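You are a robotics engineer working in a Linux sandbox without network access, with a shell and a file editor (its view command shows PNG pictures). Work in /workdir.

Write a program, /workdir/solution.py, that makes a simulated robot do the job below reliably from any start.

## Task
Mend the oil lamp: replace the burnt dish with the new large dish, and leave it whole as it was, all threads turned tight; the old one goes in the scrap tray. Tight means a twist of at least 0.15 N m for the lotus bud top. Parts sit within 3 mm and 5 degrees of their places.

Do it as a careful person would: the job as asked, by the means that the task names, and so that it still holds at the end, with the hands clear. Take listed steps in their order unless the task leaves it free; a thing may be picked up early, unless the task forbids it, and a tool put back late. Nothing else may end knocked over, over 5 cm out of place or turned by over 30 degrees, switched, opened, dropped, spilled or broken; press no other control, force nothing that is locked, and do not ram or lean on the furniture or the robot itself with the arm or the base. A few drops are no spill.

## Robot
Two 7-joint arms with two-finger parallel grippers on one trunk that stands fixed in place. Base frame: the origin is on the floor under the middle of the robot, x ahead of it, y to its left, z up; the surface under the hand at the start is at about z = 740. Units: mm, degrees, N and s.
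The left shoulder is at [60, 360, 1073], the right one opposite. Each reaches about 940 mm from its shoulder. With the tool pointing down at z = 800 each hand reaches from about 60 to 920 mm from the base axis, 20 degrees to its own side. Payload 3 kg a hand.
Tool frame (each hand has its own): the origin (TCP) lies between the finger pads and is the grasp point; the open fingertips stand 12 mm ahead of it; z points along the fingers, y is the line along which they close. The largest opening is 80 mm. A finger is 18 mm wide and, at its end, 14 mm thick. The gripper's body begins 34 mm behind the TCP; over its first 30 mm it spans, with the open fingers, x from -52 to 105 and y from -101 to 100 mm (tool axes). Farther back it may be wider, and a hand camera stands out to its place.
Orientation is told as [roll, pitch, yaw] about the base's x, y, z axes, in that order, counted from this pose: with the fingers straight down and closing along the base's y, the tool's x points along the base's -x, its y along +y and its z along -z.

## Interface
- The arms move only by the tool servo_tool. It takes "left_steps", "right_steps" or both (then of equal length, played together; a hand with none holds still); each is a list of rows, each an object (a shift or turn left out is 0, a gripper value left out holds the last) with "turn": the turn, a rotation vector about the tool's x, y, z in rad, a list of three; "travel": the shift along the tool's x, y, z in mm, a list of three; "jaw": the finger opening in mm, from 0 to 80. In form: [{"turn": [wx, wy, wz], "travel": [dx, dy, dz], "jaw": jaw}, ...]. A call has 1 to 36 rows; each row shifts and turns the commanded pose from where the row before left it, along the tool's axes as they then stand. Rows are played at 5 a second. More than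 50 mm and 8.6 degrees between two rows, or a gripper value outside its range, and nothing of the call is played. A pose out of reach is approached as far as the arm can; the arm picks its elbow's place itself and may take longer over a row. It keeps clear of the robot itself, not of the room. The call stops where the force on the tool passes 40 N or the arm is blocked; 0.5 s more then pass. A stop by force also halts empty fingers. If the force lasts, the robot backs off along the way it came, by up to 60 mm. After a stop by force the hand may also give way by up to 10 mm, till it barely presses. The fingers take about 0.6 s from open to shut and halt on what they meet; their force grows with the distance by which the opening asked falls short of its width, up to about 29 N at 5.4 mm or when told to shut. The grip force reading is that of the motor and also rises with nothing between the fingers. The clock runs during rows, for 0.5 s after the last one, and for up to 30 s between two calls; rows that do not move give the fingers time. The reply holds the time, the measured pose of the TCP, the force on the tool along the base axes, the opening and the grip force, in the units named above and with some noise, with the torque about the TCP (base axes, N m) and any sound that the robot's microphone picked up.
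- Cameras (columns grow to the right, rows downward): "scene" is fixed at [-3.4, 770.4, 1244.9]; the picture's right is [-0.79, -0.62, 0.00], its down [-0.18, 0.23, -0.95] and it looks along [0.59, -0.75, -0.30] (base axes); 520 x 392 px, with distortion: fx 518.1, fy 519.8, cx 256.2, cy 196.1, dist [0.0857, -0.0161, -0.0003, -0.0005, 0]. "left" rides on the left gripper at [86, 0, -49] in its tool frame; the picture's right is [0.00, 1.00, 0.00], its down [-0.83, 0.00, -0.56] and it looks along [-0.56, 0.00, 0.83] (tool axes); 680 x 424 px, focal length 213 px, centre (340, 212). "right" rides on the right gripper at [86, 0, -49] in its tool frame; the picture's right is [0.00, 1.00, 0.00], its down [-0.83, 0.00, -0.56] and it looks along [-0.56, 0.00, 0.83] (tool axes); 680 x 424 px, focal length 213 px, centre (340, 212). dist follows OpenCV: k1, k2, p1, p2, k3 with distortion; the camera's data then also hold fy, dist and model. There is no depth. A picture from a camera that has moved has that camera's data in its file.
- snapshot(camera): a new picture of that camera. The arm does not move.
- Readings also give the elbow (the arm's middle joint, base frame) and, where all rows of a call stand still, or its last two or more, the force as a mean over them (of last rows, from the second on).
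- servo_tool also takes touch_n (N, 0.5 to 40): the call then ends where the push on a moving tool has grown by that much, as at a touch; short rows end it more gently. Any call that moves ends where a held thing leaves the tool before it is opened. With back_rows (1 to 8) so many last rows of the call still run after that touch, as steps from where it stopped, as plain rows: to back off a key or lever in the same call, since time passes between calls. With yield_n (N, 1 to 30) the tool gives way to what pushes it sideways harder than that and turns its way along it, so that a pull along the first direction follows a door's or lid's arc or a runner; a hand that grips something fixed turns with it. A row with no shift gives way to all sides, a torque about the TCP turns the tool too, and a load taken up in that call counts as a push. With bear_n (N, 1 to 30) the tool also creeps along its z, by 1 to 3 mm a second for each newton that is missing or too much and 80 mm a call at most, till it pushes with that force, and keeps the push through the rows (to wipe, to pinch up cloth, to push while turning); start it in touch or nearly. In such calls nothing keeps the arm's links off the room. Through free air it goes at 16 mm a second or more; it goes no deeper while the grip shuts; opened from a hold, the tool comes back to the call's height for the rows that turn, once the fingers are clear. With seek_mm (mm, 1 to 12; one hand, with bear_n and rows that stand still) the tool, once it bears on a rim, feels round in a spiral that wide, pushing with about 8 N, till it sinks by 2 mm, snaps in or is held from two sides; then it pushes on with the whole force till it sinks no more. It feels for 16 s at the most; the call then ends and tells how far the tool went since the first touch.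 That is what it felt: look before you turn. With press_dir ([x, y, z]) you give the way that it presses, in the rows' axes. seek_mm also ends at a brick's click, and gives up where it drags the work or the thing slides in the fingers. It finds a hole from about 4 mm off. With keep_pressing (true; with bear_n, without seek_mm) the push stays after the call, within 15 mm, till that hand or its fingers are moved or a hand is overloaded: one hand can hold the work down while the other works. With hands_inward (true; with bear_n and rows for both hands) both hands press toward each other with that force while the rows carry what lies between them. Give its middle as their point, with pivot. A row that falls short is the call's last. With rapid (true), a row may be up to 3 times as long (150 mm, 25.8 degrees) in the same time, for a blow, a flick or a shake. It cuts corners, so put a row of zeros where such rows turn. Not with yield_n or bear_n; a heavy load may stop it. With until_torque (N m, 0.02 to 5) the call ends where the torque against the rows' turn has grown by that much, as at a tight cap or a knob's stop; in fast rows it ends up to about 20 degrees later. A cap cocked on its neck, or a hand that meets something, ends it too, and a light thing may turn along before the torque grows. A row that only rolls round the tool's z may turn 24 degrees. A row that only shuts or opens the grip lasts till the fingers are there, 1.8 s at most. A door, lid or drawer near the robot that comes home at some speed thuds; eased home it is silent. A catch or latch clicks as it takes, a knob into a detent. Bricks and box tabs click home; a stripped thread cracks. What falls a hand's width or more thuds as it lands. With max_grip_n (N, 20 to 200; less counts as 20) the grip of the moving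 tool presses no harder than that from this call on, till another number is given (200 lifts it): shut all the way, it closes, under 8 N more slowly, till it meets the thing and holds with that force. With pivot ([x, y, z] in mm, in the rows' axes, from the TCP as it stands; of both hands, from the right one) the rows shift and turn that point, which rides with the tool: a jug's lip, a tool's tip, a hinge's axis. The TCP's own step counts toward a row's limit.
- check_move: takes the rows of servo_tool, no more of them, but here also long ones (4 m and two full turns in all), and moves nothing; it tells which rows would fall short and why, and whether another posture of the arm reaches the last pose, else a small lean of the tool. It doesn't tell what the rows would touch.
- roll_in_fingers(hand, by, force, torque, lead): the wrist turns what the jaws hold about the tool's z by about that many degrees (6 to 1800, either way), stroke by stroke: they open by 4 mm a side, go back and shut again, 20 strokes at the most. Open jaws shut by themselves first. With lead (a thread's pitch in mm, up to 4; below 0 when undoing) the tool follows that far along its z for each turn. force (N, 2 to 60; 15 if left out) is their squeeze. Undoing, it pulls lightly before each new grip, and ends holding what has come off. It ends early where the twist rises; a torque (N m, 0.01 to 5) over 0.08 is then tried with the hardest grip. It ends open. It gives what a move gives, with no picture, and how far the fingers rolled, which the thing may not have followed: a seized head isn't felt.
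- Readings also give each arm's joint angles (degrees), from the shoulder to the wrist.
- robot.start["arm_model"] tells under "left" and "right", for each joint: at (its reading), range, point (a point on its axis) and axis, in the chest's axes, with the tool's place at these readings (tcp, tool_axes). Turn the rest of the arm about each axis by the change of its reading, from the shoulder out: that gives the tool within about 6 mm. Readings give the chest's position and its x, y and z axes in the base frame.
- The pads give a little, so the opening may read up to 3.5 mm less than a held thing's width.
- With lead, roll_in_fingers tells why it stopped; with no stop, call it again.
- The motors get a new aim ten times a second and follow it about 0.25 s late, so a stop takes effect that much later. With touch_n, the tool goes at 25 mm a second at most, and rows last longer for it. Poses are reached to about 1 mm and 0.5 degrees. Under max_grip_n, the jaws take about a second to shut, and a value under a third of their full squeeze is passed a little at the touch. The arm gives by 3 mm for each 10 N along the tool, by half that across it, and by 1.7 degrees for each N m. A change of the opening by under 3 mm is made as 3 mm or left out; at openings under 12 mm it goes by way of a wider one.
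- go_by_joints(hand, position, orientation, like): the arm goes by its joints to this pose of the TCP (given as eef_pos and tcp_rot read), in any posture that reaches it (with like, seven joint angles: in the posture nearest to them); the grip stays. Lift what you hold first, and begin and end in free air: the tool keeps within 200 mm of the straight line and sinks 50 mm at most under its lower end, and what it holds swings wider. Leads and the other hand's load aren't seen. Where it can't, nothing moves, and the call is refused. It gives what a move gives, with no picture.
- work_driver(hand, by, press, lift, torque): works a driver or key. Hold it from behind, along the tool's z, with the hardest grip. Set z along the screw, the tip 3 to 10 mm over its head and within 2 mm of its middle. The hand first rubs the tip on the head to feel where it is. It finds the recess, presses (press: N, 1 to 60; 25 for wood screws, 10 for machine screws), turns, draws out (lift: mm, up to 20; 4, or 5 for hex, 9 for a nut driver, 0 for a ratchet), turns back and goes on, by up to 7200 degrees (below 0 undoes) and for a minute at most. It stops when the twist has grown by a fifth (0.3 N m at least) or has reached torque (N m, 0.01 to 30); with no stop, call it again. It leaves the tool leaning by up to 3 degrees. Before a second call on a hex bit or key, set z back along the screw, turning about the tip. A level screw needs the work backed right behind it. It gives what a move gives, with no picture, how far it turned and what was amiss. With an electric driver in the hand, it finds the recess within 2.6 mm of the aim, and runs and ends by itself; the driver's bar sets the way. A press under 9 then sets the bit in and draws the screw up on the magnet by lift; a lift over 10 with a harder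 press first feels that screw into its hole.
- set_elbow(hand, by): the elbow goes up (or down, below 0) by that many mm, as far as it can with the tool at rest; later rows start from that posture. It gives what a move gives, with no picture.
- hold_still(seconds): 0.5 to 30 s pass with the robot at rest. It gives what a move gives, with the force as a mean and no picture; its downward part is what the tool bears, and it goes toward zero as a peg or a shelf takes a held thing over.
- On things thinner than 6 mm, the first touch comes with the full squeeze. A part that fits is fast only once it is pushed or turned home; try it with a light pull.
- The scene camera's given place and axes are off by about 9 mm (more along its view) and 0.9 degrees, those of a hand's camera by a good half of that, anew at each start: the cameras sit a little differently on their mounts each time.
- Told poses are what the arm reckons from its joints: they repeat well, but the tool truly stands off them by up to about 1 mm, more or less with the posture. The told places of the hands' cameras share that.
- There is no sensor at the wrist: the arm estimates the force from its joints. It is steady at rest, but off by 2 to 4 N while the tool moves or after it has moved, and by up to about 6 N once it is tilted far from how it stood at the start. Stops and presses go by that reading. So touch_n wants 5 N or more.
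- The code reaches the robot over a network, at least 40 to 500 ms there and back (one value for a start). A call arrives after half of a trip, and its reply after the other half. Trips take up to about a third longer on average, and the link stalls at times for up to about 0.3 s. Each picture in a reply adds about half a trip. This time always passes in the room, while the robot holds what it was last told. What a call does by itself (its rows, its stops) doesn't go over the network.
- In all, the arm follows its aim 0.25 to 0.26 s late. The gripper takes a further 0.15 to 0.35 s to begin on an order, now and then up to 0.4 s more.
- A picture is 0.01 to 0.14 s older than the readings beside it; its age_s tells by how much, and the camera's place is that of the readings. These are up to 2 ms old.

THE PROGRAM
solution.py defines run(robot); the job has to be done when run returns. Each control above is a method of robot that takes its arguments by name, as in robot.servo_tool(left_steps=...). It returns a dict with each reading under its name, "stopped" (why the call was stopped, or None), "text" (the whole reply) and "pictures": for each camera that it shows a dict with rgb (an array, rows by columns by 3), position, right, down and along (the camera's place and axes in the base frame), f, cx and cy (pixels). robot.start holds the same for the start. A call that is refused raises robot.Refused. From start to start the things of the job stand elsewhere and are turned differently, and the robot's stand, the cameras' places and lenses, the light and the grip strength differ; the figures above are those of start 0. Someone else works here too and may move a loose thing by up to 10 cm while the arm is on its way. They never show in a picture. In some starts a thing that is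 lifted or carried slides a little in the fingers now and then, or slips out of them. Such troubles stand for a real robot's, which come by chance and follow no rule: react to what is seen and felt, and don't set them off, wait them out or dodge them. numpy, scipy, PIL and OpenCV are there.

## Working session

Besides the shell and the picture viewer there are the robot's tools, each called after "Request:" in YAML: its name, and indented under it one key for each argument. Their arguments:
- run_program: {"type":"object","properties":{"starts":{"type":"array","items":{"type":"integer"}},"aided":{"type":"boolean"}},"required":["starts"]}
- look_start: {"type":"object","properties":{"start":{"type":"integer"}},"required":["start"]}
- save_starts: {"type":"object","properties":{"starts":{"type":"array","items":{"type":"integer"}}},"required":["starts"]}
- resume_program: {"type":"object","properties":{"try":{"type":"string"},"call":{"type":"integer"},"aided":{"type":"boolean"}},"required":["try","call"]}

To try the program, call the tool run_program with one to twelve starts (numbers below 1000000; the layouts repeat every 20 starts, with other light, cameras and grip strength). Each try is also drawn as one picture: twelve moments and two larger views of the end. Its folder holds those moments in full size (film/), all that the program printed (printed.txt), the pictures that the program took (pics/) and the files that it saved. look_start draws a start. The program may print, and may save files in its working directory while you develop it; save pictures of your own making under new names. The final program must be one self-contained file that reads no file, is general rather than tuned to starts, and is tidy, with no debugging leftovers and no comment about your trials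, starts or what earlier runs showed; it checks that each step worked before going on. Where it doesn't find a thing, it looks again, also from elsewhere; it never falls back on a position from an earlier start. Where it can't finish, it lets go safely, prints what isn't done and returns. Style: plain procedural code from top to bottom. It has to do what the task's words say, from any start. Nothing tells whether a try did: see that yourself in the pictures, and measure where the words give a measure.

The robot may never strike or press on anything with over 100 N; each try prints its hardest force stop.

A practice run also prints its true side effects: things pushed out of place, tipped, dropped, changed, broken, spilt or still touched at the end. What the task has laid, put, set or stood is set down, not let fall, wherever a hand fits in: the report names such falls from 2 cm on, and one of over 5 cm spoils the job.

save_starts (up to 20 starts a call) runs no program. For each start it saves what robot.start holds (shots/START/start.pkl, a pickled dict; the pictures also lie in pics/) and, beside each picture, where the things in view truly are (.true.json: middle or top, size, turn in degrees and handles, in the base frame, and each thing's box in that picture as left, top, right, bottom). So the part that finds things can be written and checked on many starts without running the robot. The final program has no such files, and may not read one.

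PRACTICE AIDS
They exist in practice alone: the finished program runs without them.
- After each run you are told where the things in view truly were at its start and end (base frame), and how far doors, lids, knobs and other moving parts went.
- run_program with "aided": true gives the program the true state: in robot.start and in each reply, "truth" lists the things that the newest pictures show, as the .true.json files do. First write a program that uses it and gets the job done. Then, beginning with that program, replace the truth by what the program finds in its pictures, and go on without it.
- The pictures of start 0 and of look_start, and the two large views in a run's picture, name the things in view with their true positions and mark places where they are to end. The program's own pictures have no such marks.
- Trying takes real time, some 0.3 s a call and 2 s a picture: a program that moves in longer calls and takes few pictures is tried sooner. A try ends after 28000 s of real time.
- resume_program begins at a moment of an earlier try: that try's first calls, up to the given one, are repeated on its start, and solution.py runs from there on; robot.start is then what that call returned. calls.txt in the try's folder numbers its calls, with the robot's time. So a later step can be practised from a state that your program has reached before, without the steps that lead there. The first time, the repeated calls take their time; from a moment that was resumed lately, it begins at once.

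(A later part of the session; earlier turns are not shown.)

Request:
run_program:
  starts: [140,141,142,143,144,145]
  aided: true

```text
start 140: the program ran to its end; ended at 1079 s after 601 calls; force stops 0; side effects: ol spool was dropped, not set down; ol bud was dropped, not set down; ol ball was dropped, not set down; picture: runs/027_start140/film.png
truly, at the start (base frame, mm): oil lamp foot middle [542.0, 201.0, 830.0], turned 108.0 degrees; lamp stem middle [542.0, 201.0, 793.0], turned 108.0 degrees; large dish middle [642.0, -61.0, 754.0], turned 103.0 degrees; lamp spool middle [542.0, 201.0, 850.0], turned 108.0 degrees; small dish middle [545.0, 202.0, 877.0], turned 108.0 degrees; red enamel bead middle [542.0, 201.0, 900.0], turned 108.0 degrees; lotus bud top middle [542.0, 201.0, 929.0], turned 108.0 degrees; burnt dish middle [547.0, 203.0, 823.0], turned 108.0 degrees; scrap top [495.0, -29.0, 744.0], turned -5.0 degrees; red gift box right inner wall middle [453.0, 509.0, 741.0], turned to 0.0 degrees (shut 90.0, open 0.0); scrap tray middle [495.0, -29.0, 755.0], turned -5.0 degrees; red gift box right wall top middle [453.0, 540.0, 741.0], turned to 0.0 degrees (shut 90.0, open 0.0); red gift box right outer wall middle [453.0, 573.0, 741.0], turned to -0.0 degrees (shut 90.0, open 0.0); red gift box right back ear middle [535.0, 582.0, 741.0], turned to 0.0 degrees (shut 90.0, open 0.0)
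truly, at the end (base frame, mm): oil lamp foot middle [542.0, 201.0, 830.0], turned 107.0 degrees; lamp stem middle [542.0, 201.0, 793.0], turned 107.0 degrees; large dish middle [548.0, 203.0, 823.0], turned 107.0 degrees; lamp spool middle [542.0, 202.0, 850.0], turned 156.0 degrees; small dish middle [546.0, 203.0, 877.0], turned 107.0 degrees; red enamel bead middle [542.0, 201.0, 900.0], turned -49.0 degrees; lotus bud top middle [542.0, 201.0, 929.0], turned -60.0 degrees; burnt dish middle [501.0, -29.0, 758.0], turned 90.0 degrees; scrap top [494.0, -28.0, 744.0], turned -5.0 degrees; scrap tray middle [494.0, -28.0, 755.0], turned -5.0 degrees; oil lamp leaflet middle [853.0, 144.0, 873.0], turned -95.0 degrees
truly, parts that move: red gift box right inner wall turns from 90 (shut) to 0 (open) degrees: 0 at the start, 0 to 0 on the way, 0 at the end; red gift box right wall top turns from 90 (shut) to 0 (open) degrees: 0 at the start, 0 to 0 on the way, 0 at the end; red gift box right outer wall turns from 90 (shut) to 0 (open) degrees: -0 at the start, -0 to -0 on the way, -0 at the end; red gift box right back ear turns from 90 (shut) to 0 (open) degrees: 0 at the start, 0 to 0 on the way, 0 at the end; red gift box right lid wing turns from 90 (shut) to 0 (open) degrees: 0 at the start, 0 to 0 on the way, 0 at the end; red gift box right front ear turns from 90 (shut) to 0 (open) degrees: -0 at the start, -0 to -0 on the way, -0 at the end; red gift box back wall turns from 90 (shut) to 0 (open) degrees: -0 at the start, -0 to -0 on the way, -0 at the end; red gift box lid turns from 90 (shut) to 0 (open) degrees: -0 at the start, -0 to -0 on the way, -0 at the end
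Mishap: injected slip of top at [539.9, 199.6, 969.3]
Mishap: injected slip of top at [426.9, 160.6, 788.0]
Mishap: stopped in row 5 (left hand): the held thing left the tool; the commanded pose is now the measured one
Mishap: injected slip of spool at [526.0, 376.8, 966.2]
Mishap: injected slip of spool at [519.2, 438.3, 946.7]
Mishap: injected slip of burnt at [541.6, 200.4, 895.3]
Mishap: injected slip of burnt at [541.1, 200.2, 870.5]
Mishap: stopped in row 4 (left hand): the held thing left the tool; the commanded pose is now the measured one
Mishap: injected slip of bead at [467.7, 168.7, 964.7]
Mishap: stopped in row 3 (left hand): the held thing left the tool; the commanded pose is now the measured one
The top is tight; it bore a twist of 0.21 N m

start 141: the program ran to its end; ended at 670 s after 393 calls; force stops 0; side effects: none; picture: runs/027_start141/film.png
truly, at the start (base frame, mm): oil lamp foot middle [523.0, 137.0, 830.0], turned 120.0 degrees; lamp stem middle [523.0, 137.0, 793.0], turned 120.0 degrees; large dish middle [712.0, -83.0, 754.0], turned 105.0 degrees; lamp spool middle [523.0, 137.0, 850.0], turned 120.0 degrees; small dish middle [527.0, 139.0, 877.0], turned 120.0 degrees; red enamel bead middle [523.0, 137.0, 900.0], turned 120.0 degrees; lotus bud top middle [523.0, 137.0, 929.0], turned 120.0 degrees; burnt dish middle [528.0, 140.0, 823.0], turned 120.0 degrees; scrap top [521.0, -100.0, 744.0], turned -90.0 degrees; scrap tray middle [521.0, -100.0, 755.0], turned -90.0 degrees
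truly, at the end (base frame, mm): oil lamp foot middle [523.0, 137.0, 830.0], turned 120.0 degrees; lamp stem middle [523.0, 137.0, 793.0], turned 120.0 degrees; large dish middle [528.0, 140.0, 823.0], turned 120.0 degrees; lamp spool middle [524.0, 138.0, 850.0], turned 136.0 degrees; small dish middle [527.0, 139.0, 877.0], turned 119.0 degrees; red enamel bead middle [524.0, 137.0, 900.0], turned 132.0 degrees; lotus bud top middle [523.0, 137.0, 929.0], turned 70.0 degrees; burnt dish middle [525.0, -100.0, 758.0], turned 106.0 degrees; scrap top [521.0, -100.0, 744.0], turned -90.0 degrees; scrap tray middle [521.0, -100.0, 755.0], turned -90.0 degrees; oil lamp leaflet middle [923.0, 3.0, 873.0], turned -87.0 degrees
truly, parts that move: red gift box right inner wall turns from 90 (shut) to 0 (open) degrees: 0 at the start, 0 to 0 on the way, 0 at the end; red gift box right wall top turns from 90 (shut) to 0 (open) degrees: 0 at the start, 0 to 0 on the way, 0 at the end; red gift box right outer wall turns from 90 (shut) to 0 (open) degrees: -0 at the start, -0 to -0 on the way, -0 at the end; red gift box right front ear turns from 90 (shut) to 0 (open) degrees: -0 at the start, -0 to -0 on the way, -0 at the end; red gift box right back ear turns from 90 (shut) to 0 (open) degrees: 0 at the start, 0 to 0 on the way, 0 at the end; red gift box right lid wing turns from 90 (shut) to 0 (open) degrees: 0 at the start, 0 to 0 on the way, 0 at the end; red gift box front wall turns from 90 (shut) to 0 (open) degrees: 0 at the start, 0 to 0 on the way, 0 at the end; red gift box back wall turns from 90 (shut) to 0 (open) degrees: -0 at the start, -0 to -0 on the way, -0 at the end
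Mishap: injected slip of top at [515.5, 157.0, 969.1]
Mishap: injected slip of top at [443.8, 198.7, 797.8]
Mishap: injected slip of bead at [559.1, 338.3, 782.0]
The top is tight; it bore a twist of 0.19 N m

start 142: the program ran to its end; ended at 807 s after 466 calls; force stops 0; side effects: none; picture: runs/027_start142/film.png
truly, at the start (base frame, mm): oil lamp foot middle [497.0, 93.0, 830.0], turned 113.0 degrees; lamp stem middle [497.0, 93.0, 793.0], turned 113.0 degrees; large dish middle [585.0, -121.0, 754.0], turned 96.0 degrees; lamp spool middle [497.0, 93.0, 850.0], turned 113.0 degrees; small dish middle [500.0, 94.0, 877.0], turned 113.0 degrees; red enamel bead middle [497.0, 93.0, 900.0], turned 113.0 degrees; lotus bud top middle [497.0, 93.0, 929.0], turned 113.0 degrees; burnt dish middle [502.0, 95.0, 823.0], turned 113.0 degrees; scrap top [371.0, -150.0, 744.0], turned -90.0 degrees; oil lamp leaflet middle [779.0, 14.0, 873.0], turned -86.0 degrees; scrap tray middle [371.0, -150.0, 755.0], turned -90.0 degrees
truly, at the end (base frame, mm): oil lamp foot middle [498.0, 93.0, 830.0], turned 112.0 degrees; lamp stem middle [498.0, 93.0, 793.0], turned 112.0 degrees; large dish middle [495.0, 88.0, 823.0], turned -33.0 degrees; lamp spool middle [498.0, 94.0, 850.0], turned 91.0 degrees; small dish middle [502.0, 95.0, 877.0], turned 111.0 degrees; red enamel bead middle [498.0, 94.0, 900.0], turned 127.0 degrees; lotus bud top middle [498.0, 93.0, 929.0], turned -145.0 degrees; burnt dish middle [381.0, -150.0, 758.0], turned 90.0 degrees; scrap top [371.0, -150.0, 744.0], turned -90.0 degrees; scrap tray middle [371.0, -150.0, 755.0], turned -90.0 degrees; oil lamp leaflet middle [779.0, 14.0, 873.0], turned -86.0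 degrees
truly, parts that move: red gift box right inner wall turns from 90 (shut) to 0 (open) degrees: 0 at the start, 0 to 0 on the way, 0 at the end; red gift box right back ear turns from 90 (shut) to 0 (open) degrees: 0 at the start, 0 to 0 on the way, 0 at the end; red gift box right wall top turns from 90 (shut) to 0 (open) degrees: 0 at the start, 0 to 0 on the way, 0 at the end; red gift box right lid wing turns from 90 (shut) to 0 (open) degrees: 0 at the start, 0 to 0 on the way, 0 at the end; red gift box right outer wall turns from 90 (shut) to 0 (open) degrees: -0 at the start, -0 to -0 on the way, -0 at the end; red gift box right front ear turns from 90 (shut) to 0 (open) degrees: -0 at the start, -0 to -0 on the way, -0 at the end; red gift box back wall turns from 90 (shut) to 0 (open) degrees: -0 at the start, -0 to -0 on the way, -0 at the end; red gift box lid turns from 90 (shut) to 0 (open) degrees: -0 at the start, -0 to -0 on the way, -0 at the end
Mishap: injected slip of top at [414.8, 75.7, 966.8]
Mishap: injected slip of top at [416.0, 75.3, 807.7]
Mishap: injected slip of bead at [497.2, 94.0, 936.5]
Mishap: injected slip of bead at [495.8, 92.8, 943.6]
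Mishap: injected slip of spool at [496.1, 92.1, 911.4]
Mishap: injected slip of spool at [496.8, 92.9, 891.3]
Mishap: injected slip of burnt at [496.5, 92.7, 888.7]
Mishap: injected slip of spool at [439.7, 317.3, 813.6]
Mishap: the fingers missed the spool
Mishap: injected slip of small at [600.7, 258.8, 809.1]
The top is tight; it bore a twist of 0.21 N m

start 143: the program ran to its end; ended at 849 s after 417 calls; force stops 0; side effects: none; picture: runs/027_start143/film.png
truly, at the start (base frame, mm): oil lamp foot middle [687.0, 269.0, 830.0], turned 75.0 degrees; lamp stem middle [687.0, 269.0, 793.0], turned 75.0 degrees; large dish middle [718.0, 5.0, 754.0], turned 77.0 degrees; lamp spool middle [687.0, 269.0, 850.0], turned 75.0 degrees; small dish middle [691.0, 268.0, 877.0], turned 75.0 degrees; red enamel bead middle [687.0, 269.0, 900.0], turned 75.0 degrees; lotus bud top middle [687.0, 269.0, 929.0], turned 75.0 degrees; burnt dish middle [693.0, 268.0, 823.0], turned 75.0 degrees; scrap top [521.0, 0.0, 744.0], turned -90.0 degrees; scrap tray middle [521.0, 0.0, 755.0], turned -90.0 degrees; red gift box right inner wall middle [554.0, 558.0, 741.0], turned to 0.0 degrees (shut 90.0, open 0.0); red gift box right wall top middle [554.0, 590.0, 741.0], turned to 0.0 degrees (shut 90.0, open 0.0); red gift box right front ear middle [472.0, 631.0, 741.0], turned to -0.0 degrees (shut 90.0, open 0.0); red gift box right outer wall middle [554.0, 622.0, 741.0], turned to -0.0 degrees (shut 90.0, open 0.0)
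truly, at the end (base frame, mm): oil lamp foot middle [688.0, 269.0, 830.0], turned 74.0 degrees; lamp stem middle [688.0, 269.0, 793.0], turned 74.0 degrees; large dish middle [682.0, 267.0, 823.0], turned -71.0 degrees; lamp spool middle [688.0, 270.0, 850.0], turned 66.0 degrees; small dish middle [692.0, 268.0, 877.0], turned 74.0 degrees; red enamel bead middle [688.0, 270.0, 900.0], turned 79.0 degrees; lotus bud top middle [688.0, 269.0, 929.0], turned -72.0 degrees; burnt dish middle [529.0, -11.0, 758.0], turned 50.0 degrees; scrap top [520.0, -6.0, 744.0], turned -89.0 degrees; scrap tray middle [520.0, -6.0, 755.0], turned -89.0 degrees; oil lamp leaflet middle [936.0, 139.0, 873.0], turned -98.0 degrees
truly, parts that move: red gift box right inner wall turns from 90 (shut) to 0 (open) degrees: 0 at the start, 0 to 0 on the way, 0 at the end; red gift box right wall top turns from 90 (shut) to 0 (open) degrees: 0 at the start, 0 to 0 on the way, 0 at the end; red gift box right front ear turns from 90 (shut) to 0 (open) degrees: -0 at the start, -0 to -0 on the way, -0 at the end; red gift box right outer wall turns from 90 (shut) to 0 (open) degrees: -0 at the start, -0 to -0 on the way, -0 at the end; red gift box right back ear turns from 90 (shut) to 0 (open) degrees: 0 at the start, 0 to 0 on the way, 0 at the end; red gift box right lid wing turns from 90 (shut) to 0 (open) degrees: 0 at the start, 0 to 0 on the way, 0 at the end; red gift box lid turns from 90 (shut) to 0 (open) degrees: -0 at the start, -0 to -0 on the way, -0 at the end; red gift box tuck flap turns from 90 (shut) to 0 (open) degrees: -0 at the start, -0 to -0 on the way, -0 at the end
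Mishap: injected slip of top at [684.0, 267.4, 969.9]
Mishap: the fingers meet something on their way to the top
Mishap: injected slip of bead at [687.4, 269.0, 958.3]
Mishap: injected slip of spool at [687.3, 269.0, 912.9]
Mishap: injected slip of small at [740.7, 440.4, 822.7]
The top is tight; it bore a twist of 0.23 N m

start 144: the program ran to its end; ended at 657 s after 358 calls; force stops 0; side effects: none; picture: runs/027_start144/film.png
truly, at the start (base frame, mm): oil lamp foot middle [445.0, 161.0, 830.0], turned 123.0 degrees; lamp stem middle [445.0, 161.0, 793.0], turned 123.0 degrees; large dish middle [596.0, -37.0, 754.0], turned 111.0 degrees; lamp spool middle [445.0, 161.0, 850.0], turned 123.0 degrees; small dish middle [449.0, 164.0, 877.0], turned 123.0 degrees; red enamel bead middle [445.0, 161.0, 900.0], turned 123.0 degrees; lotus bud top middle [445.0, 161.0, 929.0], turned 123.0 degrees; burnt dish middle [450.0, 165.0, 823.0], turned 123.0 degrees; scrap top [371.0, -100.0, 744.0], turned -90.0 degrees; red gift box right inner wall middle [403.0, 459.0, 741.0], turned to 0.0 degrees (shut 90.0, open 0.0); red gift box right wall top middle [403.0, 490.0, 741.0], turned to 0.0 degrees (shut 90.0, open 0.0); red gift box right outer wall middle [403.0, 523.0, 741.0], turned to -0.0 degrees (shut 90.0, open 0.0); red gift box right back ear middle [485.0, 532.0, 741.0], turned to 0.0 degrees (shut 90.0, open 0.0); red gift box right front ear middle [322.0, 532.0, 741.0], turned to -0.0 degrees (shut 90.0, open 0.0); red gift box right lid wing middle [568.0, 542.0, 741.0], turned to 0.0 degrees (shut 90.0, open 0.0)
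truly, at the end (base frame, mm): oil lamp foot middle [446.0, 161.0, 830.0], turned 119.0 degrees; lamp stem middle [446.0, 161.0, 793.0], turned 119.0 degrees; large dish middle [440.0, 162.0, 823.0], turned -96.0 degrees; lamp spool middle [446.0, 161.0, 850.0], turned 131.0 degrees; small dish middle [449.0, 163.0, 877.0], turned 119.0 degrees; red enamel bead middle [446.0, 162.0, 900.0], turned 119.0 degrees; lotus bud top middle [446.0, 161.0, 929.0], turned -107.0 degrees; burnt dish middle [380.0, -100.0, 758.0], turned 98.0 degrees; scrap top [371.0, -100.0, 744.0], turned -90.0 degrees; scrap tray middle [371.0, -100.0, 755.0], turned -90.0 degrees; oil lamp leaflet middle [800.0, 92.0, 873.0], turned -95.0 degrees
truly, parts that move: red gift box right inner wall turns from 90 (shut) to 0 (open) degrees: 0 at the start, 0 to 0 on the way, 0 at the end; red gift box right wall top turns from 90 (shut) to 0 (open) degrees: 0 at the start, 0 to 0 on the way, 0 at the end; red gift box right outer wall turns from 90 (shut) to 0 (open) degrees: -0 at the start, -0 to -0 on the way, -0 at the end; red gift box right back ear turns from 90 (shut) to 0 (open) degrees: 0 at the start, 0 to 0 on the way, 0 at the end; red gift box right front ear turns from 90 (shut) to 0 (open) degrees: -0 at the start, -0 to -0 on the way, -0 at the end; red gift box right lid wing turns from 90 (shut) to 0 (open) degrees: 0 at the start, 0 to 0 on the way, 0 at the end; red gift box back wall turns from 90 (shut) to 0 (open) degrees: -0 at the start, -0 to -0 on the way, -0 at the end; red gift box lid turns from 90 (shut) to 0 (open) degrees: -0 at the start, -0 to -0 on the way, -0 at the end
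Mishap: injected slip of bead at [445.7, 161.4, 951.4]
Mishap: injected slip of small at [445.3, 162.6, 944.2]
Mishap: injected slip of burnt at [445.3, 161.3, 880.9]
Mishap: injected slip of large at [591.9, -38.1, 834.4]
Mishap: injected slip of spool at [660.8, 359.1, 795.5]
The top is tight; it bore a twist of 0.22 N m

start 145: the program ran to its end; ended at 627 s after 336 calls; force stops 0; side effects: none; picture: runs/027_start145/film.png
truly, at the start (base frame, mm): oil lamp foot middle [604.0, 209.0, 830.0], turned 72.0 degrees; lamp stem middle [604.0, 209.0, 793.0], turned 72.0 degrees; large dish middle [577.0, -19.0, 754.0], turned 90.0 degrees; lamp spool middle [604.0, 209.0, 850.0], turned 72.0 degrees; small dish middle [607.0, 208.0, 877.0], turned 72.0 degrees; red enamel bead middle [604.0, 209.0, 900.0], turned 72.0 degrees; lotus bud top middle [604.0, 209.0, 929.0], turned 72.0 degrees; burnt dish middle [609.0, 207.0, 823.0], turned 72.0 degrees; scrap top [421.0, -100.0, 744.0], turned -90.0 degrees; red gift box right inner wall middle [453.0, 459.0, 741.0], turned to 0.0 degrees (shut 90.0, open 0.0); red gift box right wall top middle [453.0, 490.0, 741.0], turned to 0.0 degrees (shut 90.0, open 0.0); red gift box right outer wall middle [453.0, 523.0, 741.0], turned to -0.0 degrees (shut 90.0, open 0.0); red gift box right back ear middle [535.0, 532.0, 741.0], turned to 0.0 degrees (shut 90.0, open 0.0); red gift box right front ear middle [372.0, 532.0, 741.0], turned to -0.0 degrees (shut 90.0, open 0.0); oil lamp leaflet middle [850.0, 64.0, 873.0], turned -86.0 degrees; red gift box right lid wing middle [618.0, 542.0, 741.0], turned to 0.0 degrees (shut 90.0, open 0.0)
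truly, at the end (base frame, mm): oil lamp foot middle [603.0, 208.0, 830.0], turned 72.0 degrees; lamp stem middle [603.0, 208.0, 793.0], turned 72.0 degrees; large dish middle [607.0, 213.0, 823.0], turned 143.0 degrees; lamp spool middle [603.0, 208.0, 850.0], turned 72.0 degrees; small dish middle [607.0, 207.0, 877.0], turned 71.0 degrees; red enamel bead middle [604.0, 208.0, 900.0], turned 80.0 degrees; lotus bud top middle [603.0, 208.0, 929.0], turned -157.0 degrees; burnt dish middle [426.0, -106.0, 758.0], turned 41.0 degrees; scrap top [421.0, -100.0, 744.0], turned -90.0 degrees; scrap tray middle [421.0, -100.0, 755.0], turned -90.0 degrees; oil lamp leaflet middle [850.0, 64.0, 873.0], turned -86.0 degrees
truly, parts that move: red gift box right inner wall turns from 90 (shut) to 0 (open) degrees: 0 at the start, 0 to 0 on the way, 0 at the end; red gift box right wall top turns from 90 (shut) to 0 (open) degrees: 0 at the start, 0 to 0 on the way, 0 at the end; red gift box right outer wall turns from 90 (shut) to 0 (open) degrees: -0 at the start, -0 to -0 on the way, -0 at the end; red gift box right back ear turns from 90 (shut) to 0 (open) degrees: 0 at the start, 0 to 0 on the way, 0 at the end; red gift box right front ear turns from 90 (shut) to 0 (open) degrees: -0 at the start, -0 to -0 on the way, -0 at the end; red gift box right lid wing turns from 90 (shut) to 0 (open) degrees: 0 at the start, 0 to 0 on the way, 0 at the end; red gift box lid turns from 90 (shut) to 0 (open) degrees: -0 at the start, -0 to -0 on the way, -0 at the end; red gift box back wall turns from 90 (shut) to 0 (open) degrees: -0 at the start, -0 to -0 on the way, -0 at the end
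Mishap: injected slip of bead at [603.6, 208.4, 954.5]
Mishap: injected slip of bead at [602.7, 208.2, 933.8]
Mishap: injected slip of spool at [603.0, 207.4, 899.5]
The top is tight; it bore a twist of 0.21 N m
```

```bash
cd /workdir; grep -E "plan|STOP stopped.*left the|RAISED|took|LAID|PUT|found|fallen" runs/027_start140/out.txt | grep -v "put_on_rod RAISED inj\|take RAISED inj" | cut -c1-170 | awk '!/fallen/ || /fallen [a-z]* 3/'
```

```text
   0.0 plan {'top/rod': [31], 'top/table': [31], 'bead/table': [284], 'spool/rod': [293], 'spool/table': [288], 'burnt/rod': [59, 34], 'large/rod': [41]}
 133.1 took top call 62
 137.2 set_down RAISED injected slip of top at [539.9, 199.6, 969.3]
 145.4   fallen top 3 4 s0.82 err [2.0, -1.1, -0.8] yaw -16.7 tilt 126.0/126 [([428.0, 162.0, 753.0], 126)]
 145.4 found top False call 71
 177.1 took top call 80
 182.6 set_down RAISED injected slip of top at [426.9, 160.6, 788.0]
 193.4   fallen top 3 4 s0.87 err [1.4, -1.4, -0.4] yaw 27.3 tilt 79.0/79 [([409.0, 164.0, 754.0], 79)]
 193.4 found top False call 89
 223.7 took top call 100
 237.7 LAID top table call 107
 245.5   fallen top 3 4 s0.86 err [1.1, -0.0, -0.4] yaw 25.0 tilt 79.0/79 [([465.0, 359.0, 754.0], 79)]
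 245.5 found top False call 113
 268.1 took top call 121
 281.4 LAID top table call 128
 291.1   fallen top 3 4 s0.75 err [2.2, -3.2, 0.0] yaw 16.0 tilt 0.0/0 [([560.0, 402.0, 760.0], 0)]
 291.1 found top False call 134
 319.3 took top call 145
 332.3 LAID top table call 154
 343.5 took bead call 162
 355.7 LAID bead table call 171
 367.9 took small call 179
 380.7 LAID small table call 188
 392.2   STOP stopped in row 5 (left hand): the held thing left the tool; the commanded pose is now the measured one
 393.8 take RAISED stopped in row 5 (left hand): the held thing left the tool; the commanded pose is now the 
 403.6   fallen spool 3 4 s0.00 None [([541.0, 201.0, 850.0], 0)]
 415.9 took spool call 213
 415.9 found spool False call 213
 420.9 set_down RAISED injected slip of spool at [526.0, 376.8, 966.2]
 429.1   fallen spool 3 4 s0.84 err [1.3, -1.3, 0.0] yaw -36.0 tilt 0.0/0 [([526.0, 378.0, 753.0], 0)]
 429.1 found spool False call 222
 444.8 took spool call 230
 450.6 set_down RAISED injected slip of spool at [519.2, 438.3, 946.7]
 459.0   fallen spool 3 4 s0.83 err [1.3, -1.6, 0.0] yaw -35.0 tilt 0.0/0 [([519.0, 440.0, 753.0], 0)]
 459.0 found spool False call 239
 474.4 took spool call 247
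 486.9 LAID spool table call 256
 512.9   fallen burnt 3 3 s0.14 err [-30.6, -42.5, -69.0] yaw -8.5 tilt 0.0/0 [([546.0, 204.0, 823.0], 0)]
 539.6   fallen burnt 3 3 s0.14 err [-30.4, -41.6, -69.0] yaw -8.5 tilt 0.0/0 [([546.0, 203.0, 823.0], 0)]
 555.3 took burnt call 299
 555.3 found burnt False call 299
 568.6 LAID burnt tray call 308
 579.7 took large call 315
 603.3 PUT large call 326
 613.6 took spool call 334
 613.6   STOP stopped in row 4 (left hand): the held thing left the tool; the commanded pose is now the measured one
 615.4 put_on_rod RAISED stopped in row 4 (left hand): the held thing left the tool; the commanded pose is now the 
 623.6   fallen spool 3 4 s0.78 err [1.1, -1.6, 0.0] yaw 34.6 tilt 90.0/90 [([489.0, 418.0, 752.0], 90)]
 623.6 found spool False call 343
 642.8 took spool call 351
 655.7 LAID spool table call 358
 655.7 PUT spool call 358
 663.5   fallen spool 3 4 s0.83 err [2.6, -1.4, 0.0] yaw -17.0 tilt 0.0/0 [([519.0, 446.0, 753.0], 0)]
 663.5 found spool False call 364
 689.2 took spool call 375
 703.7 PUT spool call 382
 713.5 took small call 389
 729.7 PUT small call 398
 740.6 took bead call 405
 754.5   fallen bead 3 4 s0.83 err [0.1, -2.3, 0.0] yaw -8.0 tilt 0.0/0 [([467.0, 169.0, 749.0], 0)]
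 754.5 found bead False call 414
 766.7 took small call 422
 779.2 LAID small table call 431
 804.1 took bead call 441
 804.1   STOP stopped in row 3 (left hand): the held thing left the tool; the commanded pose is now the measured one
 806.2 set_down RAISED stopped in row 3 (left hand): the held thing left the tool; the commanded pose is now the 
 821.8   fallen bead 3 4 s0.83 err [0.4, -1.7, 0.0] yaw -5.0 tilt 0.0/0 [([472.0, 163.0, 749.0], 0)]
 821.8 found bead False call 451
 845.4 took bead call 461
 866.6 LAID bead table call 471
 888.9 took small call 484
 904.8 PUT small call 493
 914.8 took bead call 500
 931.4 PUT bead call 509
 940.8 took top call 516
 955.1 PUT top call 524
```

```bash
cd /workdir; grep -E "plan|STOP stopped.*left the|RAISED|fallen [a-z]* 3|found" runs/027_start14[12]/out.txt | cut -c19-190; cat runs/027_start140/printed.txt; ls runs/027_start140; tail -3 runs/027_start140/calls.txt
```

```text
out.txt:   0.0 plan {'top/rod': [50], 'top/table': [40], 'bead/table': [28]}
out.txt: 132.2 set_down RAISED injected slip of top at [515.5, 157.0, 969.1]
out.txt: 140.1   fallen top 3 4 s0.69 err [-0.8, -0.8, -0.8] yaw 9.3 tilt 126.0/126 [([444.0, 200.0, 753.0], 126)]
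out.txt: 140.1 found top False call 71
out.txt: 167.6 set_down RAISED injected slip of top at [443.8, 198.7, 797.8]
out.txt: 175.7   fallen top 3 4 s0.75 err [-1.1, -0.3, -0.8] yaw 2.8 tilt 126.0/126 [([445.0, 199.0, 753.0], 126)]
out.txt: 175.7 found top False call 89
out.txt: 218.3   fallen top 3 4 s0.84 err [-0.1, 0.6, 0.6] yaw 5.1 tilt 79.0/79 [([484.0, 318.0, 753.0], 79)]
out.txt: 218.3 found top False call 111
out.txt: 260.6   fallen top 3 4 s0.70 err [-0.5, -2.7, 0.0] yaw -29.0 tilt 0.0/0 [([559.0, 320.0, 760.0], 0)]
out.txt: 260.6 found top False call 132
out.txt: 498.1 put_on_rod RAISED injected slip of bead at [559.1, 338.3, 782.0]
out.txt: 507.0   fallen bead 3 3 s0.92 err [-0.5, -1.0, 0.0] yaw 12.0 tilt 0.0/0 [([560.0, 339.0, 749.0], 0)]
out.txt: 507.0 found bead False call 292
out.txt:   0.0 plan {'top/rod': [112], 'top/table': [49], 'bead/rod': [31, 38], 'small/table': [40], 'spool/rod': [57, 36], 'spool/table': [56], 'burnt/rod': [53], 'large/r
out.txt: 133.3 set_down RAISED injected slip of top at [414.8, 75.7, 966.8]
out.txt: 140.9   fallen top 3 4 s0.67 err [1.2, 0.0, 0.0] yaw 7.0 tilt 0.0/0 [([415.0, 76.0, 760.0], 0)]
out.txt: 140.9 found top False call 71
out.txt: 174.8 set_down RAISED injected slip of top at [416.0, 75.3, 807.7]
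out.txt: 191.2   fallen top 3 4 s0.65 err [0.8, -0.1, 0.0] yaw 7.0 tilt 0.0/0 [([416.0, 75.0, 760.0], 0)]
out.txt: 191.2 found top False call 90
out.txt: 255.7 take RAISED injected slip of bead at [497.2, 94.0, 936.5]
out.txt: 264.0   fallen bead 3 4 s0.18 err [-191.8, -323.9, -145.6] yaw -0.2 tilt 90.0/0 [([496.0, 93.0, 900.0], 0)]
out.txt: 276.8 take RAISED injected slip of bead at [495.8, 92.8, 943.6]
out.txt: 276.8 find_fallen RAISED injected slip of bead at [495.8, 92.8, 943.6]
out.txt: 285.1   fallen bead 3 4 s0.15 err [-193.4, -323.9, -145.6] yaw -15.5 tilt 90.0/0 [([497.0, 93.0, 900.0], 0)]
out.txt: 295.6 found bead False call 148
out.txt: 344.0 take RAISED injected slip of spool at [496.1, 92.1, 911.4]
out.txt: 353.2   fallen spool 3 4 s0.00 None [([497.0, 93.0, 850.0], 0)]
out.txt: 366.6 take RAISED injected slip of spool at [496.8, 92.9, 891.3]
out.txt: 366.6 find_fallen RAISED injected slip of spool at [496.8, 92.9, 891.3]
out.txt: 376.1   fallen spool 3 4 s0.00 None [([497.0, 93.0, 850.0], 0)]
out.txt: 387.2 found spool False call 215
out.txt: 414.4 take RAISED injected slip of burnt at [496.5, 92.7, 888.7]
out.txt: 423.2   fallen burnt 3 4 s0.13 err [-18.8, -38.6, -69.0] yaw 0.1 tilt 0.0/0 [([503.0, 95.0, 823.0], 0)]
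out.txt: 436.6 found burnt False call 249
out.txt: 504.8 put_on_rod RAISED injected slip of spool at [439.7, 317.3, 813.6]
out.txt: 512.7   fallen spool 3 4 s0.86 err [0.9, -0.8, 0.0] yaw -27.0 tilt 0.0/0 [([462.0, 312.0, 753.0], 0)]
out.txt: 512.7 found spool False call 293
out.txt: 529.5 close_on RAISED the fingers missed the spool
out.txt: 529.5 take RAISED the fingers missed the spool
out.txt: 536.4   fallen spool 3 4 s0.87 err [1.1, -0.2, 0.0] yaw -28.0 tilt 0.0/0 [([530.0, 376.0, 753.0], 0)]
out.txt: 536.4 found spool False call 308
out.txt: 578.8 put_on_rod RAISED injected slip of small at [600.7, 258.8, 809.1]
out.txt: 587.4   fallen small 3 4 s0.89 err [0.8, -1.4, 0.0] yaw -0.1 tilt 0.0/0 [([603.0, 263.0, 754.0], 0)]
out.txt: 587.4 found small False call 339
Mishap: injected slip of top at [539.9, 199.6, 969.3]
Mishap: injected slip of top at [426.9, 160.6, 788.0]
Mishap: stopped in row 5 (left hand): the held thing left the tool; the commanded pose is now the measured one
Mishap: injected slip of spool at [526.0, 376.8, 966.2]
Mishap: injected slip of spool at [519.2, 438.3, 946.7]
Mishap: injected slip of burnt at [541.6, 200.4, 895.3]
Mishap: injected slip of burnt at [541.1, 200.2, 870.5]
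Mishap: stopped in row 4 (left hand): the held thing left the tool; the commanded pose is now the measured one
Mishap: injected slip of bead at [467.7, 168.7, 964.7]
Mishap: stopped in row 3 (left hand): the held thing left the tool; the commanded pose is now the measured one
The top is tight; it bore a twist of 0.21 N m
calls.txt
film
film.png
log.pkl
out.txt
pics
printed.txt
solution.py
599 1076.8 s servo_tool
600 1076.9 s snapshot
601 1079.4 s servo_tool
```

```bash
cd /workdir; sed -i 's/^INJECT, SEED = .*/INJECT, SEED = 0, 0/' src/z_dev.py; ./build.sh; grep -A12 -E "^ *(69[0-9]|91[0-9]|94[0-9])\.[0-9] took|689.2 took" runs/027_start140/out.txt | grep -E "feel|PUT|STOP" | cut -c1-140; awk '$1+0>215 && $1+0<335' runs/027_start140/out.txt | grep -E "feel|hold|LAID|choose" | cut -c1-170
```

```text
1265 final.py
 701.4   feel True 846.7 [541.6, 201.0, 854.9] [-0.3, -1.3, -0.4]
 703.7 PUT spool call 382
 711.6   feel False 769.0 [621.6, 360.1, 769.1] [0.6, -2.4, -0.5]
 921.6   feel True 897.6 [542.1, 200.4, 934.2] [-0.1, -0.2, -1.2]
 921.6   STOP stopped in row 3 (left hand): it sank and bears again, or is held from two sides; the commanded pose is now the measured one
 929.1   feel True 897.6 [540.7, 199.8, 905.1] [0.2, -1.3, -1.9]
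 931.4 PUT bead call 509
 939.2   feel False 758.5 [479.9, 359.0, 757.9] [1.0, -0.9, -1.1]
 947.1   feel True 925.0 [542.2, 200.2, 939.0] [1.5, -0.6, -1.8]
 947.1   STOP stopped in row 3 (left hand): it sank and bears again, or is held from two sides; the commanded pose is now the measured one
 951.7   feel True 925.0 [541.1, 200.6, 933.5] [1.9, -0.5, -1.8]
 955.1 PUT top call 524
 223.7   choose [463.1, 360.2, 754.5] b260 l0 room 133
 230.7   hold  s0.69/0.63 fit err [-54.5, -196.4, -62.8] yaw 14.3 tilt 126.0/79 | kept err [0.2, -1.2, -0.5] yaw 28.3 tilt 78.8/79 gap 26.8
 235.6   feel True 740.0 [463.8, 360.7, 753.8] [0.5, -0.7, -0.6]
 237.7 LAID top table call 107
 245.5   choose [466.1, 359.0, 757.1] b259 l50 room 186
 245.5   choose [466.1, 359.0, 757.1] b259 l50 room 186
 259.1   feel False 757.1 [465.3, 358.8, 757.6] [0.3, -0.3, -0.8]
 268.1   choose [557.7, 397.9, 761.4] b216 l-26 room 172
 273.8   hold  s0.69/0.70 fit err [-97.1, -43.3, -67.8] yaw 25.7 tilt 126.0/4 | kept err [-1.6, -2.2, 0.6] yaw -14.0 tilt 2.8/4 gap 26.4
 279.1   feel True 740.0 [558.2, 397.4, 762.2] [2.2, -0.9, -1.3]
 281.4 LAID top table call 128
 298.3   choose [562.2, 398.8, 758.5] b240 l0 room 76
 298.3   choose [562.2, 398.8, 758.5] b240 l0 room 76
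 310.3   feel False 758.5 [560.4, 399.3, 758.1] [1.8, -0.2, 0.2]
 319.3   choose [479.9, 359.9, 758.4] b245 l-0 room 121
 323.2   hold  s0.63/0.63 fit err [-0.4, -1.4, 0.3] yaw 16.0 tilt 0.7/0 | kept err [-0.4, -1.4, -0.1] yaw 16.0 tilt 1.3/0 gap 26.4
 328.5   feel True 740.0 [479.9, 359.7, 758.0] [0.9, -0.1, -0.7]
 332.3 LAID top table call 154
 332.3   choose [542.0, 200.1, 905.5] b247 l0 room 157
```

Request:
run_program:
  starts: [140,104,108]
  aided: true

```text
start 140: the program ran to its end; ended at 512 s after 304 calls; force stops 0; side effects: none; picture: runs/028_start140/film.png
truly, at the start (base frame, mm): oil lamp foot middle [542.0, 201.0, 830.0], turned 108.0 degrees; lamp stem middle [542.0, 201.0, 793.0], turned 108.0 degrees; large dish middle [642.0, -61.0, 754.0], turned 103.0 degrees; lamp spool middle [542.0, 201.0, 850.0], turned 108.0 degrees; small dish middle [545.0, 202.0, 877.0], turned 108.0 degrees; red enamel bead middle [542.0, 201.0, 900.0], turned 108.0 degrees; lotus bud top middle [542.0, 201.0, 929.0], turned 108.0 degrees; burnt dish middle [547.0, 203.0, 823.0], turned 108.0 degrees; scrap top [495.0, -29.0, 744.0], turned -5.0 degrees; red gift box right inner wall middle [453.0, 509.0, 741.0], turned to 0.0 degrees (shut 90.0, open 0.0); scrap tray middle [495.0, -29.0, 755.0], turned -5.0 degrees; red gift box right wall top middle [453.0, 540.0, 741.0], turned to 0.0 degrees (shut 90.0, open 0.0); red gift box right outer wall middle [453.0, 573.0, 741.0], turned to -0.0 degrees (shut 90.0, open 0.0); red gift box right back ear middle [535.0, 582.0, 741.0], turned to 0.0 degrees (shut 90.0, open 0.0)
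truly, at the end (base frame, mm): oil lamp foot middle [542.0, 200.0, 830.0], turned 107.0 degrees; lamp stem middle [542.0, 200.0, 793.0], turned 107.0 degrees; large dish middle [547.0, 202.0, 823.0], turned 112.0 degrees; lamp spool middle [542.0, 201.0, 850.0], turned 114.0 degrees; small dish middle [545.0, 202.0, 877.0], turned 111.0 degrees; red enamel bead middle [541.0, 201.0, 900.0], turned 110.0 degrees; lotus bud top middle [542.0, 200.0, 929.0], turned -128.0 degrees; burnt dish middle [501.0, -28.0, 758.0], turned 99.0 degrees; scrap top [494.0, -29.0, 744.0], turned -5.0 degrees; scrap tray middle [494.0, -29.0, 755.0], turned -5.0 degrees; oil lamp leaflet middle [853.0, 144.0, 873.0], turned -95.0 degrees
truly, parts that move: red gift box right inner wall turns from 90 (shut) to 0 (open) degrees: 0 at the start, 0 to 0 on the way, 0 at the end; red gift box right wall top turns from 90 (shut) to 0 (open) degrees: 0 at the start, 0 to 0 on the way, 0 at the end; red gift box right outer wall turns from 90 (shut) to 0 (open) degrees: -0 at the start, -0 to -0 on the way, -0 at the end; red gift box right back ear turns from 90 (shut) to 0 (open) degrees: 0 at the start, 0 to 0 on the way, 0 at the end; red gift box right lid wing turns from 90 (shut) to 0 (open) degrees: 0 at the start, 0 to 0 on the way, 0 at the end; red gift box right front ear turns from 90 (shut) to 0 (open) degrees: -0 at the start, -0 to -0 on the way, -0 at the end; red gift box back wall turns from 90 (shut) to 0 (open) degrees: -0 at the start, -0 to -0 on the way, -0 at the end
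Mishap: stopped in row 4 (left hand): the held thing left the tool; the commanded pose is now the measured one
The top is tight; it bore a twist of 0.28 N m

start 104: the program ran to its end; ended at 527 s after 293 calls; force stops 0; side effects: none; picture: runs/028_start104/film.png
truly, at the start (base frame, mm): oil lamp foot middle [445.0, 161.0, 830.0], turned 123.0 degrees; large dish middle [596.0, -37.0, 754.0], turned 111.0 degrees; lamp spool middle [445.0, 161.0, 850.0], turned 123.0 degrees; small dish middle [449.0, 164.0, 877.0], turned 123.0 degrees; red enamel bead middle [445.0, 161.0, 900.0], turned 123.0 degrees; lotus bud top middle [445.0, 161.0, 929.0], turned 123.0 degrees; burnt dish middle [450.0, 165.0, 823.0], turned 123.0 degrees; scrap top [371.0, -100.0, 744.0], turned -90.0 degrees; scrap tray middle [371.0, -100.0, 755.0], turned -90.0 degrees
truly, at the end (base frame, mm): oil lamp foot middle [446.0, 161.0, 830.0], turned 123.0 degrees; lamp stem middle [446.0, 161.0, 793.0], turned 123.0 degrees; large dish middle [451.0, 165.0, 823.0], turned 123.0 degrees; lamp spool middle [446.0, 161.0, 850.0], turned 128.0 degrees; small dish middle [450.0, 163.0, 877.0], turned 123.0 degrees; red enamel bead middle [446.0, 161.0, 900.0], turned 123.0 degrees; lotus bud top middle [446.0, 161.0, 929.0], turned -105.0 degrees; burnt dish middle [381.0, -100.0, 758.0], turned 97.0 degrees; scrap top [371.0, -100.0, 744.0], turned -90.0 degrees; scrap tray middle [371.0, -100.0, 755.0], turned -90.0 degrees; oil lamp leaflet middle [800.0, 92.0, 873.0], turned -95.0 degrees
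truly, parts that move: red gift box right inner wall turns from 90 (shut) to 0 (open) degrees: 0 at the start, 0 to 0 on the way, 0 at the end; red gift box right wall top turns from 90 (shut) to 0 (open) degrees: 0 at the start, 0 to 0 on the way, 0 at the end; red gift box right back ear turns from 90 (shut) to 0 (open) degrees: 0 at the start, 0 to 0 on the way, 0 at the end; red gift box right lid wing turns from 90 (shut) to 0 (open) degrees: 0 at the start, 0 to 0 on the way, 0 at the end; red gift box right outer wall turns from 90 (shut) to 0 (open) degrees: -0 at the start, -0 to -0 on the way, -0 at the end; red gift box right front ear turns from 90 (shut) to 0 (open) degrees: -0 at the start, -0 to -0 on the way, -0 at the end; red gift box back wall turns from 90 (shut) to 0 (open) degrees: -0 at the start, -0 to -0 on the way, -0 at the end; red gift box lid turns from 90 (shut) to 0 (open) degrees: -0 at the start, -0 to -0 on the way, -0 at the end
The top is tight; it bore a twist of 0.19 N m

start 108: the program ran to its end; ended at 321 s after 107 calls; force stops 0; side effects: ol bud on the floor; picture: runs/028_start108/film.png
truly, at the start (base frame, mm): oil lamp foot middle [447.0, 199.0, 830.0], turned 106.0 degrees; large dish middle [614.0, -61.0, 754.0], turned 103.0 degrees; lamp spool middle [447.0, 199.0, 850.0], turned 106.0 degrees; small dish middle [451.0, 200.0, 877.0], turned 106.0 degrees; red enamel bead middle [447.0, 199.0, 900.0], turned 106.0 degrees; lotus bud top middle [447.0, 199.0, 929.0], turned 106.0 degrees; burnt dish middle [453.0, 201.0, 823.0], turned 106.0 degrees; scrap top [421.0, -50.0, 744.0], turned -90.0 degrees; red gift box right inner wall middle [454.0, 508.0, 741.0], turned to 0.0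 degrees (shut 90.0, open 0.0); red gift box right wall top middle [454.0, 540.0, 741.0], turned to 0.0 degrees (shut 90.0, open 0.0); red gift box right outer wall middle [454.0, 572.0, 741.0], turned to -0.0 degrees (shut 90.0, open 0.0); red gift box right front ear middle [372.0, 581.0, 741.0], turned to -0.0 degrees (shut 90.0, open 0.0); red gift box right back ear middle [535.0, 581.0, 741.0], turned to 0.0 degrees (shut 90.0, open 0.0)
truly, at the end (base frame, mm): oil lamp foot middle [447.0, 199.0, 830.0], turned 105.0 degrees; lamp stem middle [447.0, 199.0, 793.0], turned 105.0 degrees; large dish middle [614.0, -61.0, 754.0], turned 103.0 degrees; lamp spool middle [447.0, 199.0, 850.0], turned 105.0 degrees; small dish middle [451.0, 201.0, 877.0], turned 105.0 degrees; red enamel bead middle [448.0, 199.0, 900.0], turned 105.0 degrees; lotus bud top middle [295.0, 352.0, 14.0], turned -96.0 degrees; burnt dish middle [453.0, 201.0, 823.0], turned 105.0 degrees; scrap top [421.0, -50.0, 744.0], turned -90.0 degrees; red gift box right inner wall middle [454.0, 508.0, 741.0], turned to 0.0 degrees (shut 90.0, open 0.0); red gift box right back ear middle [535.0, 581.0, 741.0], turned to 0.0 degrees (shut 90.0, open 0.0); red gift box right wall top middle [454.0, 540.0, 741.0], turned to 0.0 degrees (shut 90.0, open 0.0); red gift box right lid wing middle [619.0, 592.0, 741.0], turned to 0.0 degrees (shut 90.0, open 0.0); red gift box right outer wall middle [454.0, 572.0, 741.0], turned to -0.0 degrees (shut 90.0, open 0.0); red gift box right front ear middle [372.0, 581.0, 741.0], turned to -0.0 degrees (shut 90.0, open 0.0); red gift box back wall middle [537.0, 700.0, 741.0], turned to -0.0 degrees (shut 90.0, open 0.0)
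truly, parts that move: red gift box right inner wall turns from 90 (shut) to 0 (open) degrees: 0 at the start, 0 to 0 on the way, 0 at the end; red gift box right wall top turns from 90 (shut) to 0 (open) degrees: 0 at the start, 0 to 0 on the way, 0 at the end; red gift box right outer wall turns from 90 (shut) to 0 (open) degrees: -0 at the start, -0 to -0 on the way, -0 at the end; red gift box right front ear turns from 90 (shut) to 0 (open) degrees: -0 at the start, -0 to -0 on the way, -0 at the end; red gift box right back ear turns from 90 (shut) to 0 (open) degrees: 0 at the start, 0 to 0 on the way, 0 at the end; red gift box right lid wing turns from 90 (shut) to 0 (open) degrees: 0 at the start, 0 to 0 on the way, 0 at the end; red gift box front wall turns from 90 (shut) to 0 (open) degrees: 0 at the start, 0 to 0 on the way, 0 at the end; red gift box back wall turns from 90 (shut) to 0 (open) degrees: -0 at the start, -0 to -0 on the way, -0 at the end
Mishap: stopped in row 3 (left hand): the held thing left the tool; the commanded pose is now the measured one
Mishap: the fingers missed the top
Stopped, as the top is nowhere to be seen. Not done: the large is not on the lamp, the top is not on the lamp, the top is not tight, the burnt dish is not in the tray.
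```

```bash
cd /workdir; awk '$1+0>125' runs/028_start108/out.txt | cut -c1-200; echo; grep -E "sits|hold|left the|PUT|locate large|locate small|took" runs/028_start140/out.txt | cut -c1-190 | tail -32
```

```text
 130.6   feel False 941.3 [447.0, 199.8, 940.8] [-0.1, -0.5, -3.6]
 130.6   STOP stopped in row 3 (left hand): the held thing left the tool; the commanded pose is now the measured one
 131.9 take RAISED stopped in row 3 (left hand): the held thing left the tool; the commanded pose is now the 
 140.1   fallen top 3 4 s0.00 None [([295.0, 352.0, 14.0], 79)]
 140.1   fallen top 3 60 s0.18 err [129.2, -143.1, 870.2] yaw -27.4 tilt 126.0/79 [([295.0, 352.0, 14.0], 79)]
 164.1   fallen top 5 4 s0.00 None [([295.0, 352.0, 14.0], 79)]
 164.1   fallen top 5 60 s0.18 err [129.2, -143.1, 870.2] yaw -27.4 tilt 126.0/79 [([295.0, 352.0, 14.0], 79)]
 193.1   fallen top 8 4 s0.00 None [([295.0, 352.0, 14.0], 79)]
 193.1   fallen top 8 60 s0.22 err [173.8, -166.6, 870.2] yaw 8.8 tilt 126.0/79 [([295.0, 352.0, 14.0], 79)]
 193.1   choose [446.7, 199.3, 933.5] b247 l0 room 156
 217.1   locate lamp True s0.56 err [-0.2, 0.0, -0.0] yaw 0.1 tilt 0.0/0
 221.7   feel False 933.5 [447.1, 198.8, 933.9] [-2.3, -2.0, 0.2]
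 221.7   locate lamp True s0.48 err [-0.1, 0.4, -0.0] yaw 0.4 tilt 0.0/0
 225.4   locate lamp True s0.46 err [-0.3, 0.6, -0.0] yaw 0.8 tilt 0.0/0
 228.5 close_on RAISED the fingers missed the top
 228.5 take RAISED the fingers missed the top
 228.5 find_fallen RAISED the fingers missed the top
 243.3   fallen top 3 4 s0.00 None [([295.0, 352.0, 14.0], 79)]
 243.3   fallen top 3 60 s0.15 err [125.0, -140.1, 870.2] yaw -17.6 tilt 126.0/79 [([295.0, 352.0, 14.0], 79)]
 267.4   fallen top 5 4 s0.00 None [([295.0, 352.0, 14.0], 79)]
 267.4   fallen top 5 60 s0.15 err [125.0, -140.1, 870.2] yaw -17.6 tilt 126.0/79 [([295.0, 352.0, 14.0], 79)]
 297.1   fallen top 8 4 s0.00 None [([295.0, 352.0, 14.0], 79)]
 297.1   fallen top 8 60 s0.21 err [174.4, -153.4, 871.6] yaw -17.9 tilt 79.0/79 [([295.0, 352.0, 14.0], 79)]
 297.1 find_fallen RAISED the top is nowhere to be seen
 297.1 mend RAISED the top is nowhere to be seen

 152.1 took bead call 79
 155.2   hold  s0.62/0.70 fit err [0.0, -0.4, -0.5] yaw 1.0 tilt 0.6/7 | kept err [0.0, -0.4, -1.3] yaw 1.0 tilt 1.0/7 gap 27.2
 176.9 took small call 97
 180.0   hold  s0.79/0.79 fit err [0.3, -1.6, 0.0] yaw 0.6 tilt 0.2/1 | kept err [0.3, -1.9, 0.1] yaw 0.6 tilt 0.0/1 gap 23.0
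 188.9   locate small True s0.75 err [0.6, -1.1, 0.0] yaw -0.5 tilt 0.0/0
 202.2 took spool call 115
 205.7   hold  s0.59/0.63 fit err [0.2, -1.5, 0.4] yaw 0.1 tilt 0.7/0 | kept err [0.2, -1.3, 0.4] yaw 0.1 tilt 1.2/0 gap 23.0
 225.5   STOP stopped in row 4 (left hand): the held thing left the tool; the commanded pose is now the measured one
 226.9 take RAISED stopped in row 4 (left hand): the held thing left the tool; the commanded pose is now the 
 249.8 took burnt call 148
 251.6   hold  s0.57/0.60 fit err [0.0, -1.8, -0.9] yaw -0.6 tilt 0.7/4 | kept err [0.5, -0.9, 0.6] yaw -0.6 tilt 1.3/4 gap 23.0
 267.1   locate large True s0.67 err [1.6, -0.5, 0.0] yaw 0.4 tilt 0.0/0
 271.9   locate large True s0.67 err [0.9, -0.3, 0.0] yaw 0.4 tilt 0.0/0
 274.9 took large call 165
 279.0   hold  s0.78/0.78 fit err [-0.2, -0.9, -0.4] yaw -0.1 tilt 0.5/0 | kept err [-0.1, -1.0, -0.6] yaw -0.1 tilt 0.6/0 gap 23.0
 294.7   sits True s0.61 err [1.8, -2.6, 0.0] yaw -0.2 tilt 0.0/0 rel -0.0
 294.7 PUT large call 174
 304.8 took spool call 182
 307.5   hold  s0.76/0.77 fit err [-0.3, -0.7, 0.3] yaw -3.1 tilt 0.6/1 | kept err [-0.4, -1.6, -0.0] yaw -3.1 tilt 1.0/1 gap 22.6
 318.9 PUT spool call 189
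 322.2   locate small True s0.75 err [0.4, -1.0, 0.0] yaw -0.4 tilt 0.0/0
 326.9   locate small True s0.77 err [0.1, -0.8, 0.0] yaw -0.6 tilt 0.0/0
 328.6 took small call 196
 331.3   hold  s0.72/0.73 fit err [-0.4, -0.8, 0.3] yaw 0.7 tilt 0.7/0 | kept err [-0.5, -1.3, -0.5] yaw 0.7 tilt 1.2/0 gap 23.0
 345.7   sits True s0.44 err [0.0, -3.2, 0.0] yaw -0.0 tilt 0.0/0 rel -0.9
 345.7 PUT small call 206
 356.0 took bead call 213
 358.9   hold  s0.59/0.72 fit err [-0.5, -1.6, 0.3] yaw 0.6 tilt 0.6/1 | kept err [-0.5, -1.6, 0.1] yaw 0.6 tilt 0.9/1 gap 27.4
 366.7 PUT bead call 220
 377.1 took top call 228
 380.0   hold  s0.60/0.51 fit err [-0.0, -0.3, 1.1] yaw -8.4 tilt 0.2/0 | kept err [-0.0, -0.3, 0.5] yaw -8.3 tilt 0.0/0 gap 26.4
 387.1 PUT top call 234
```

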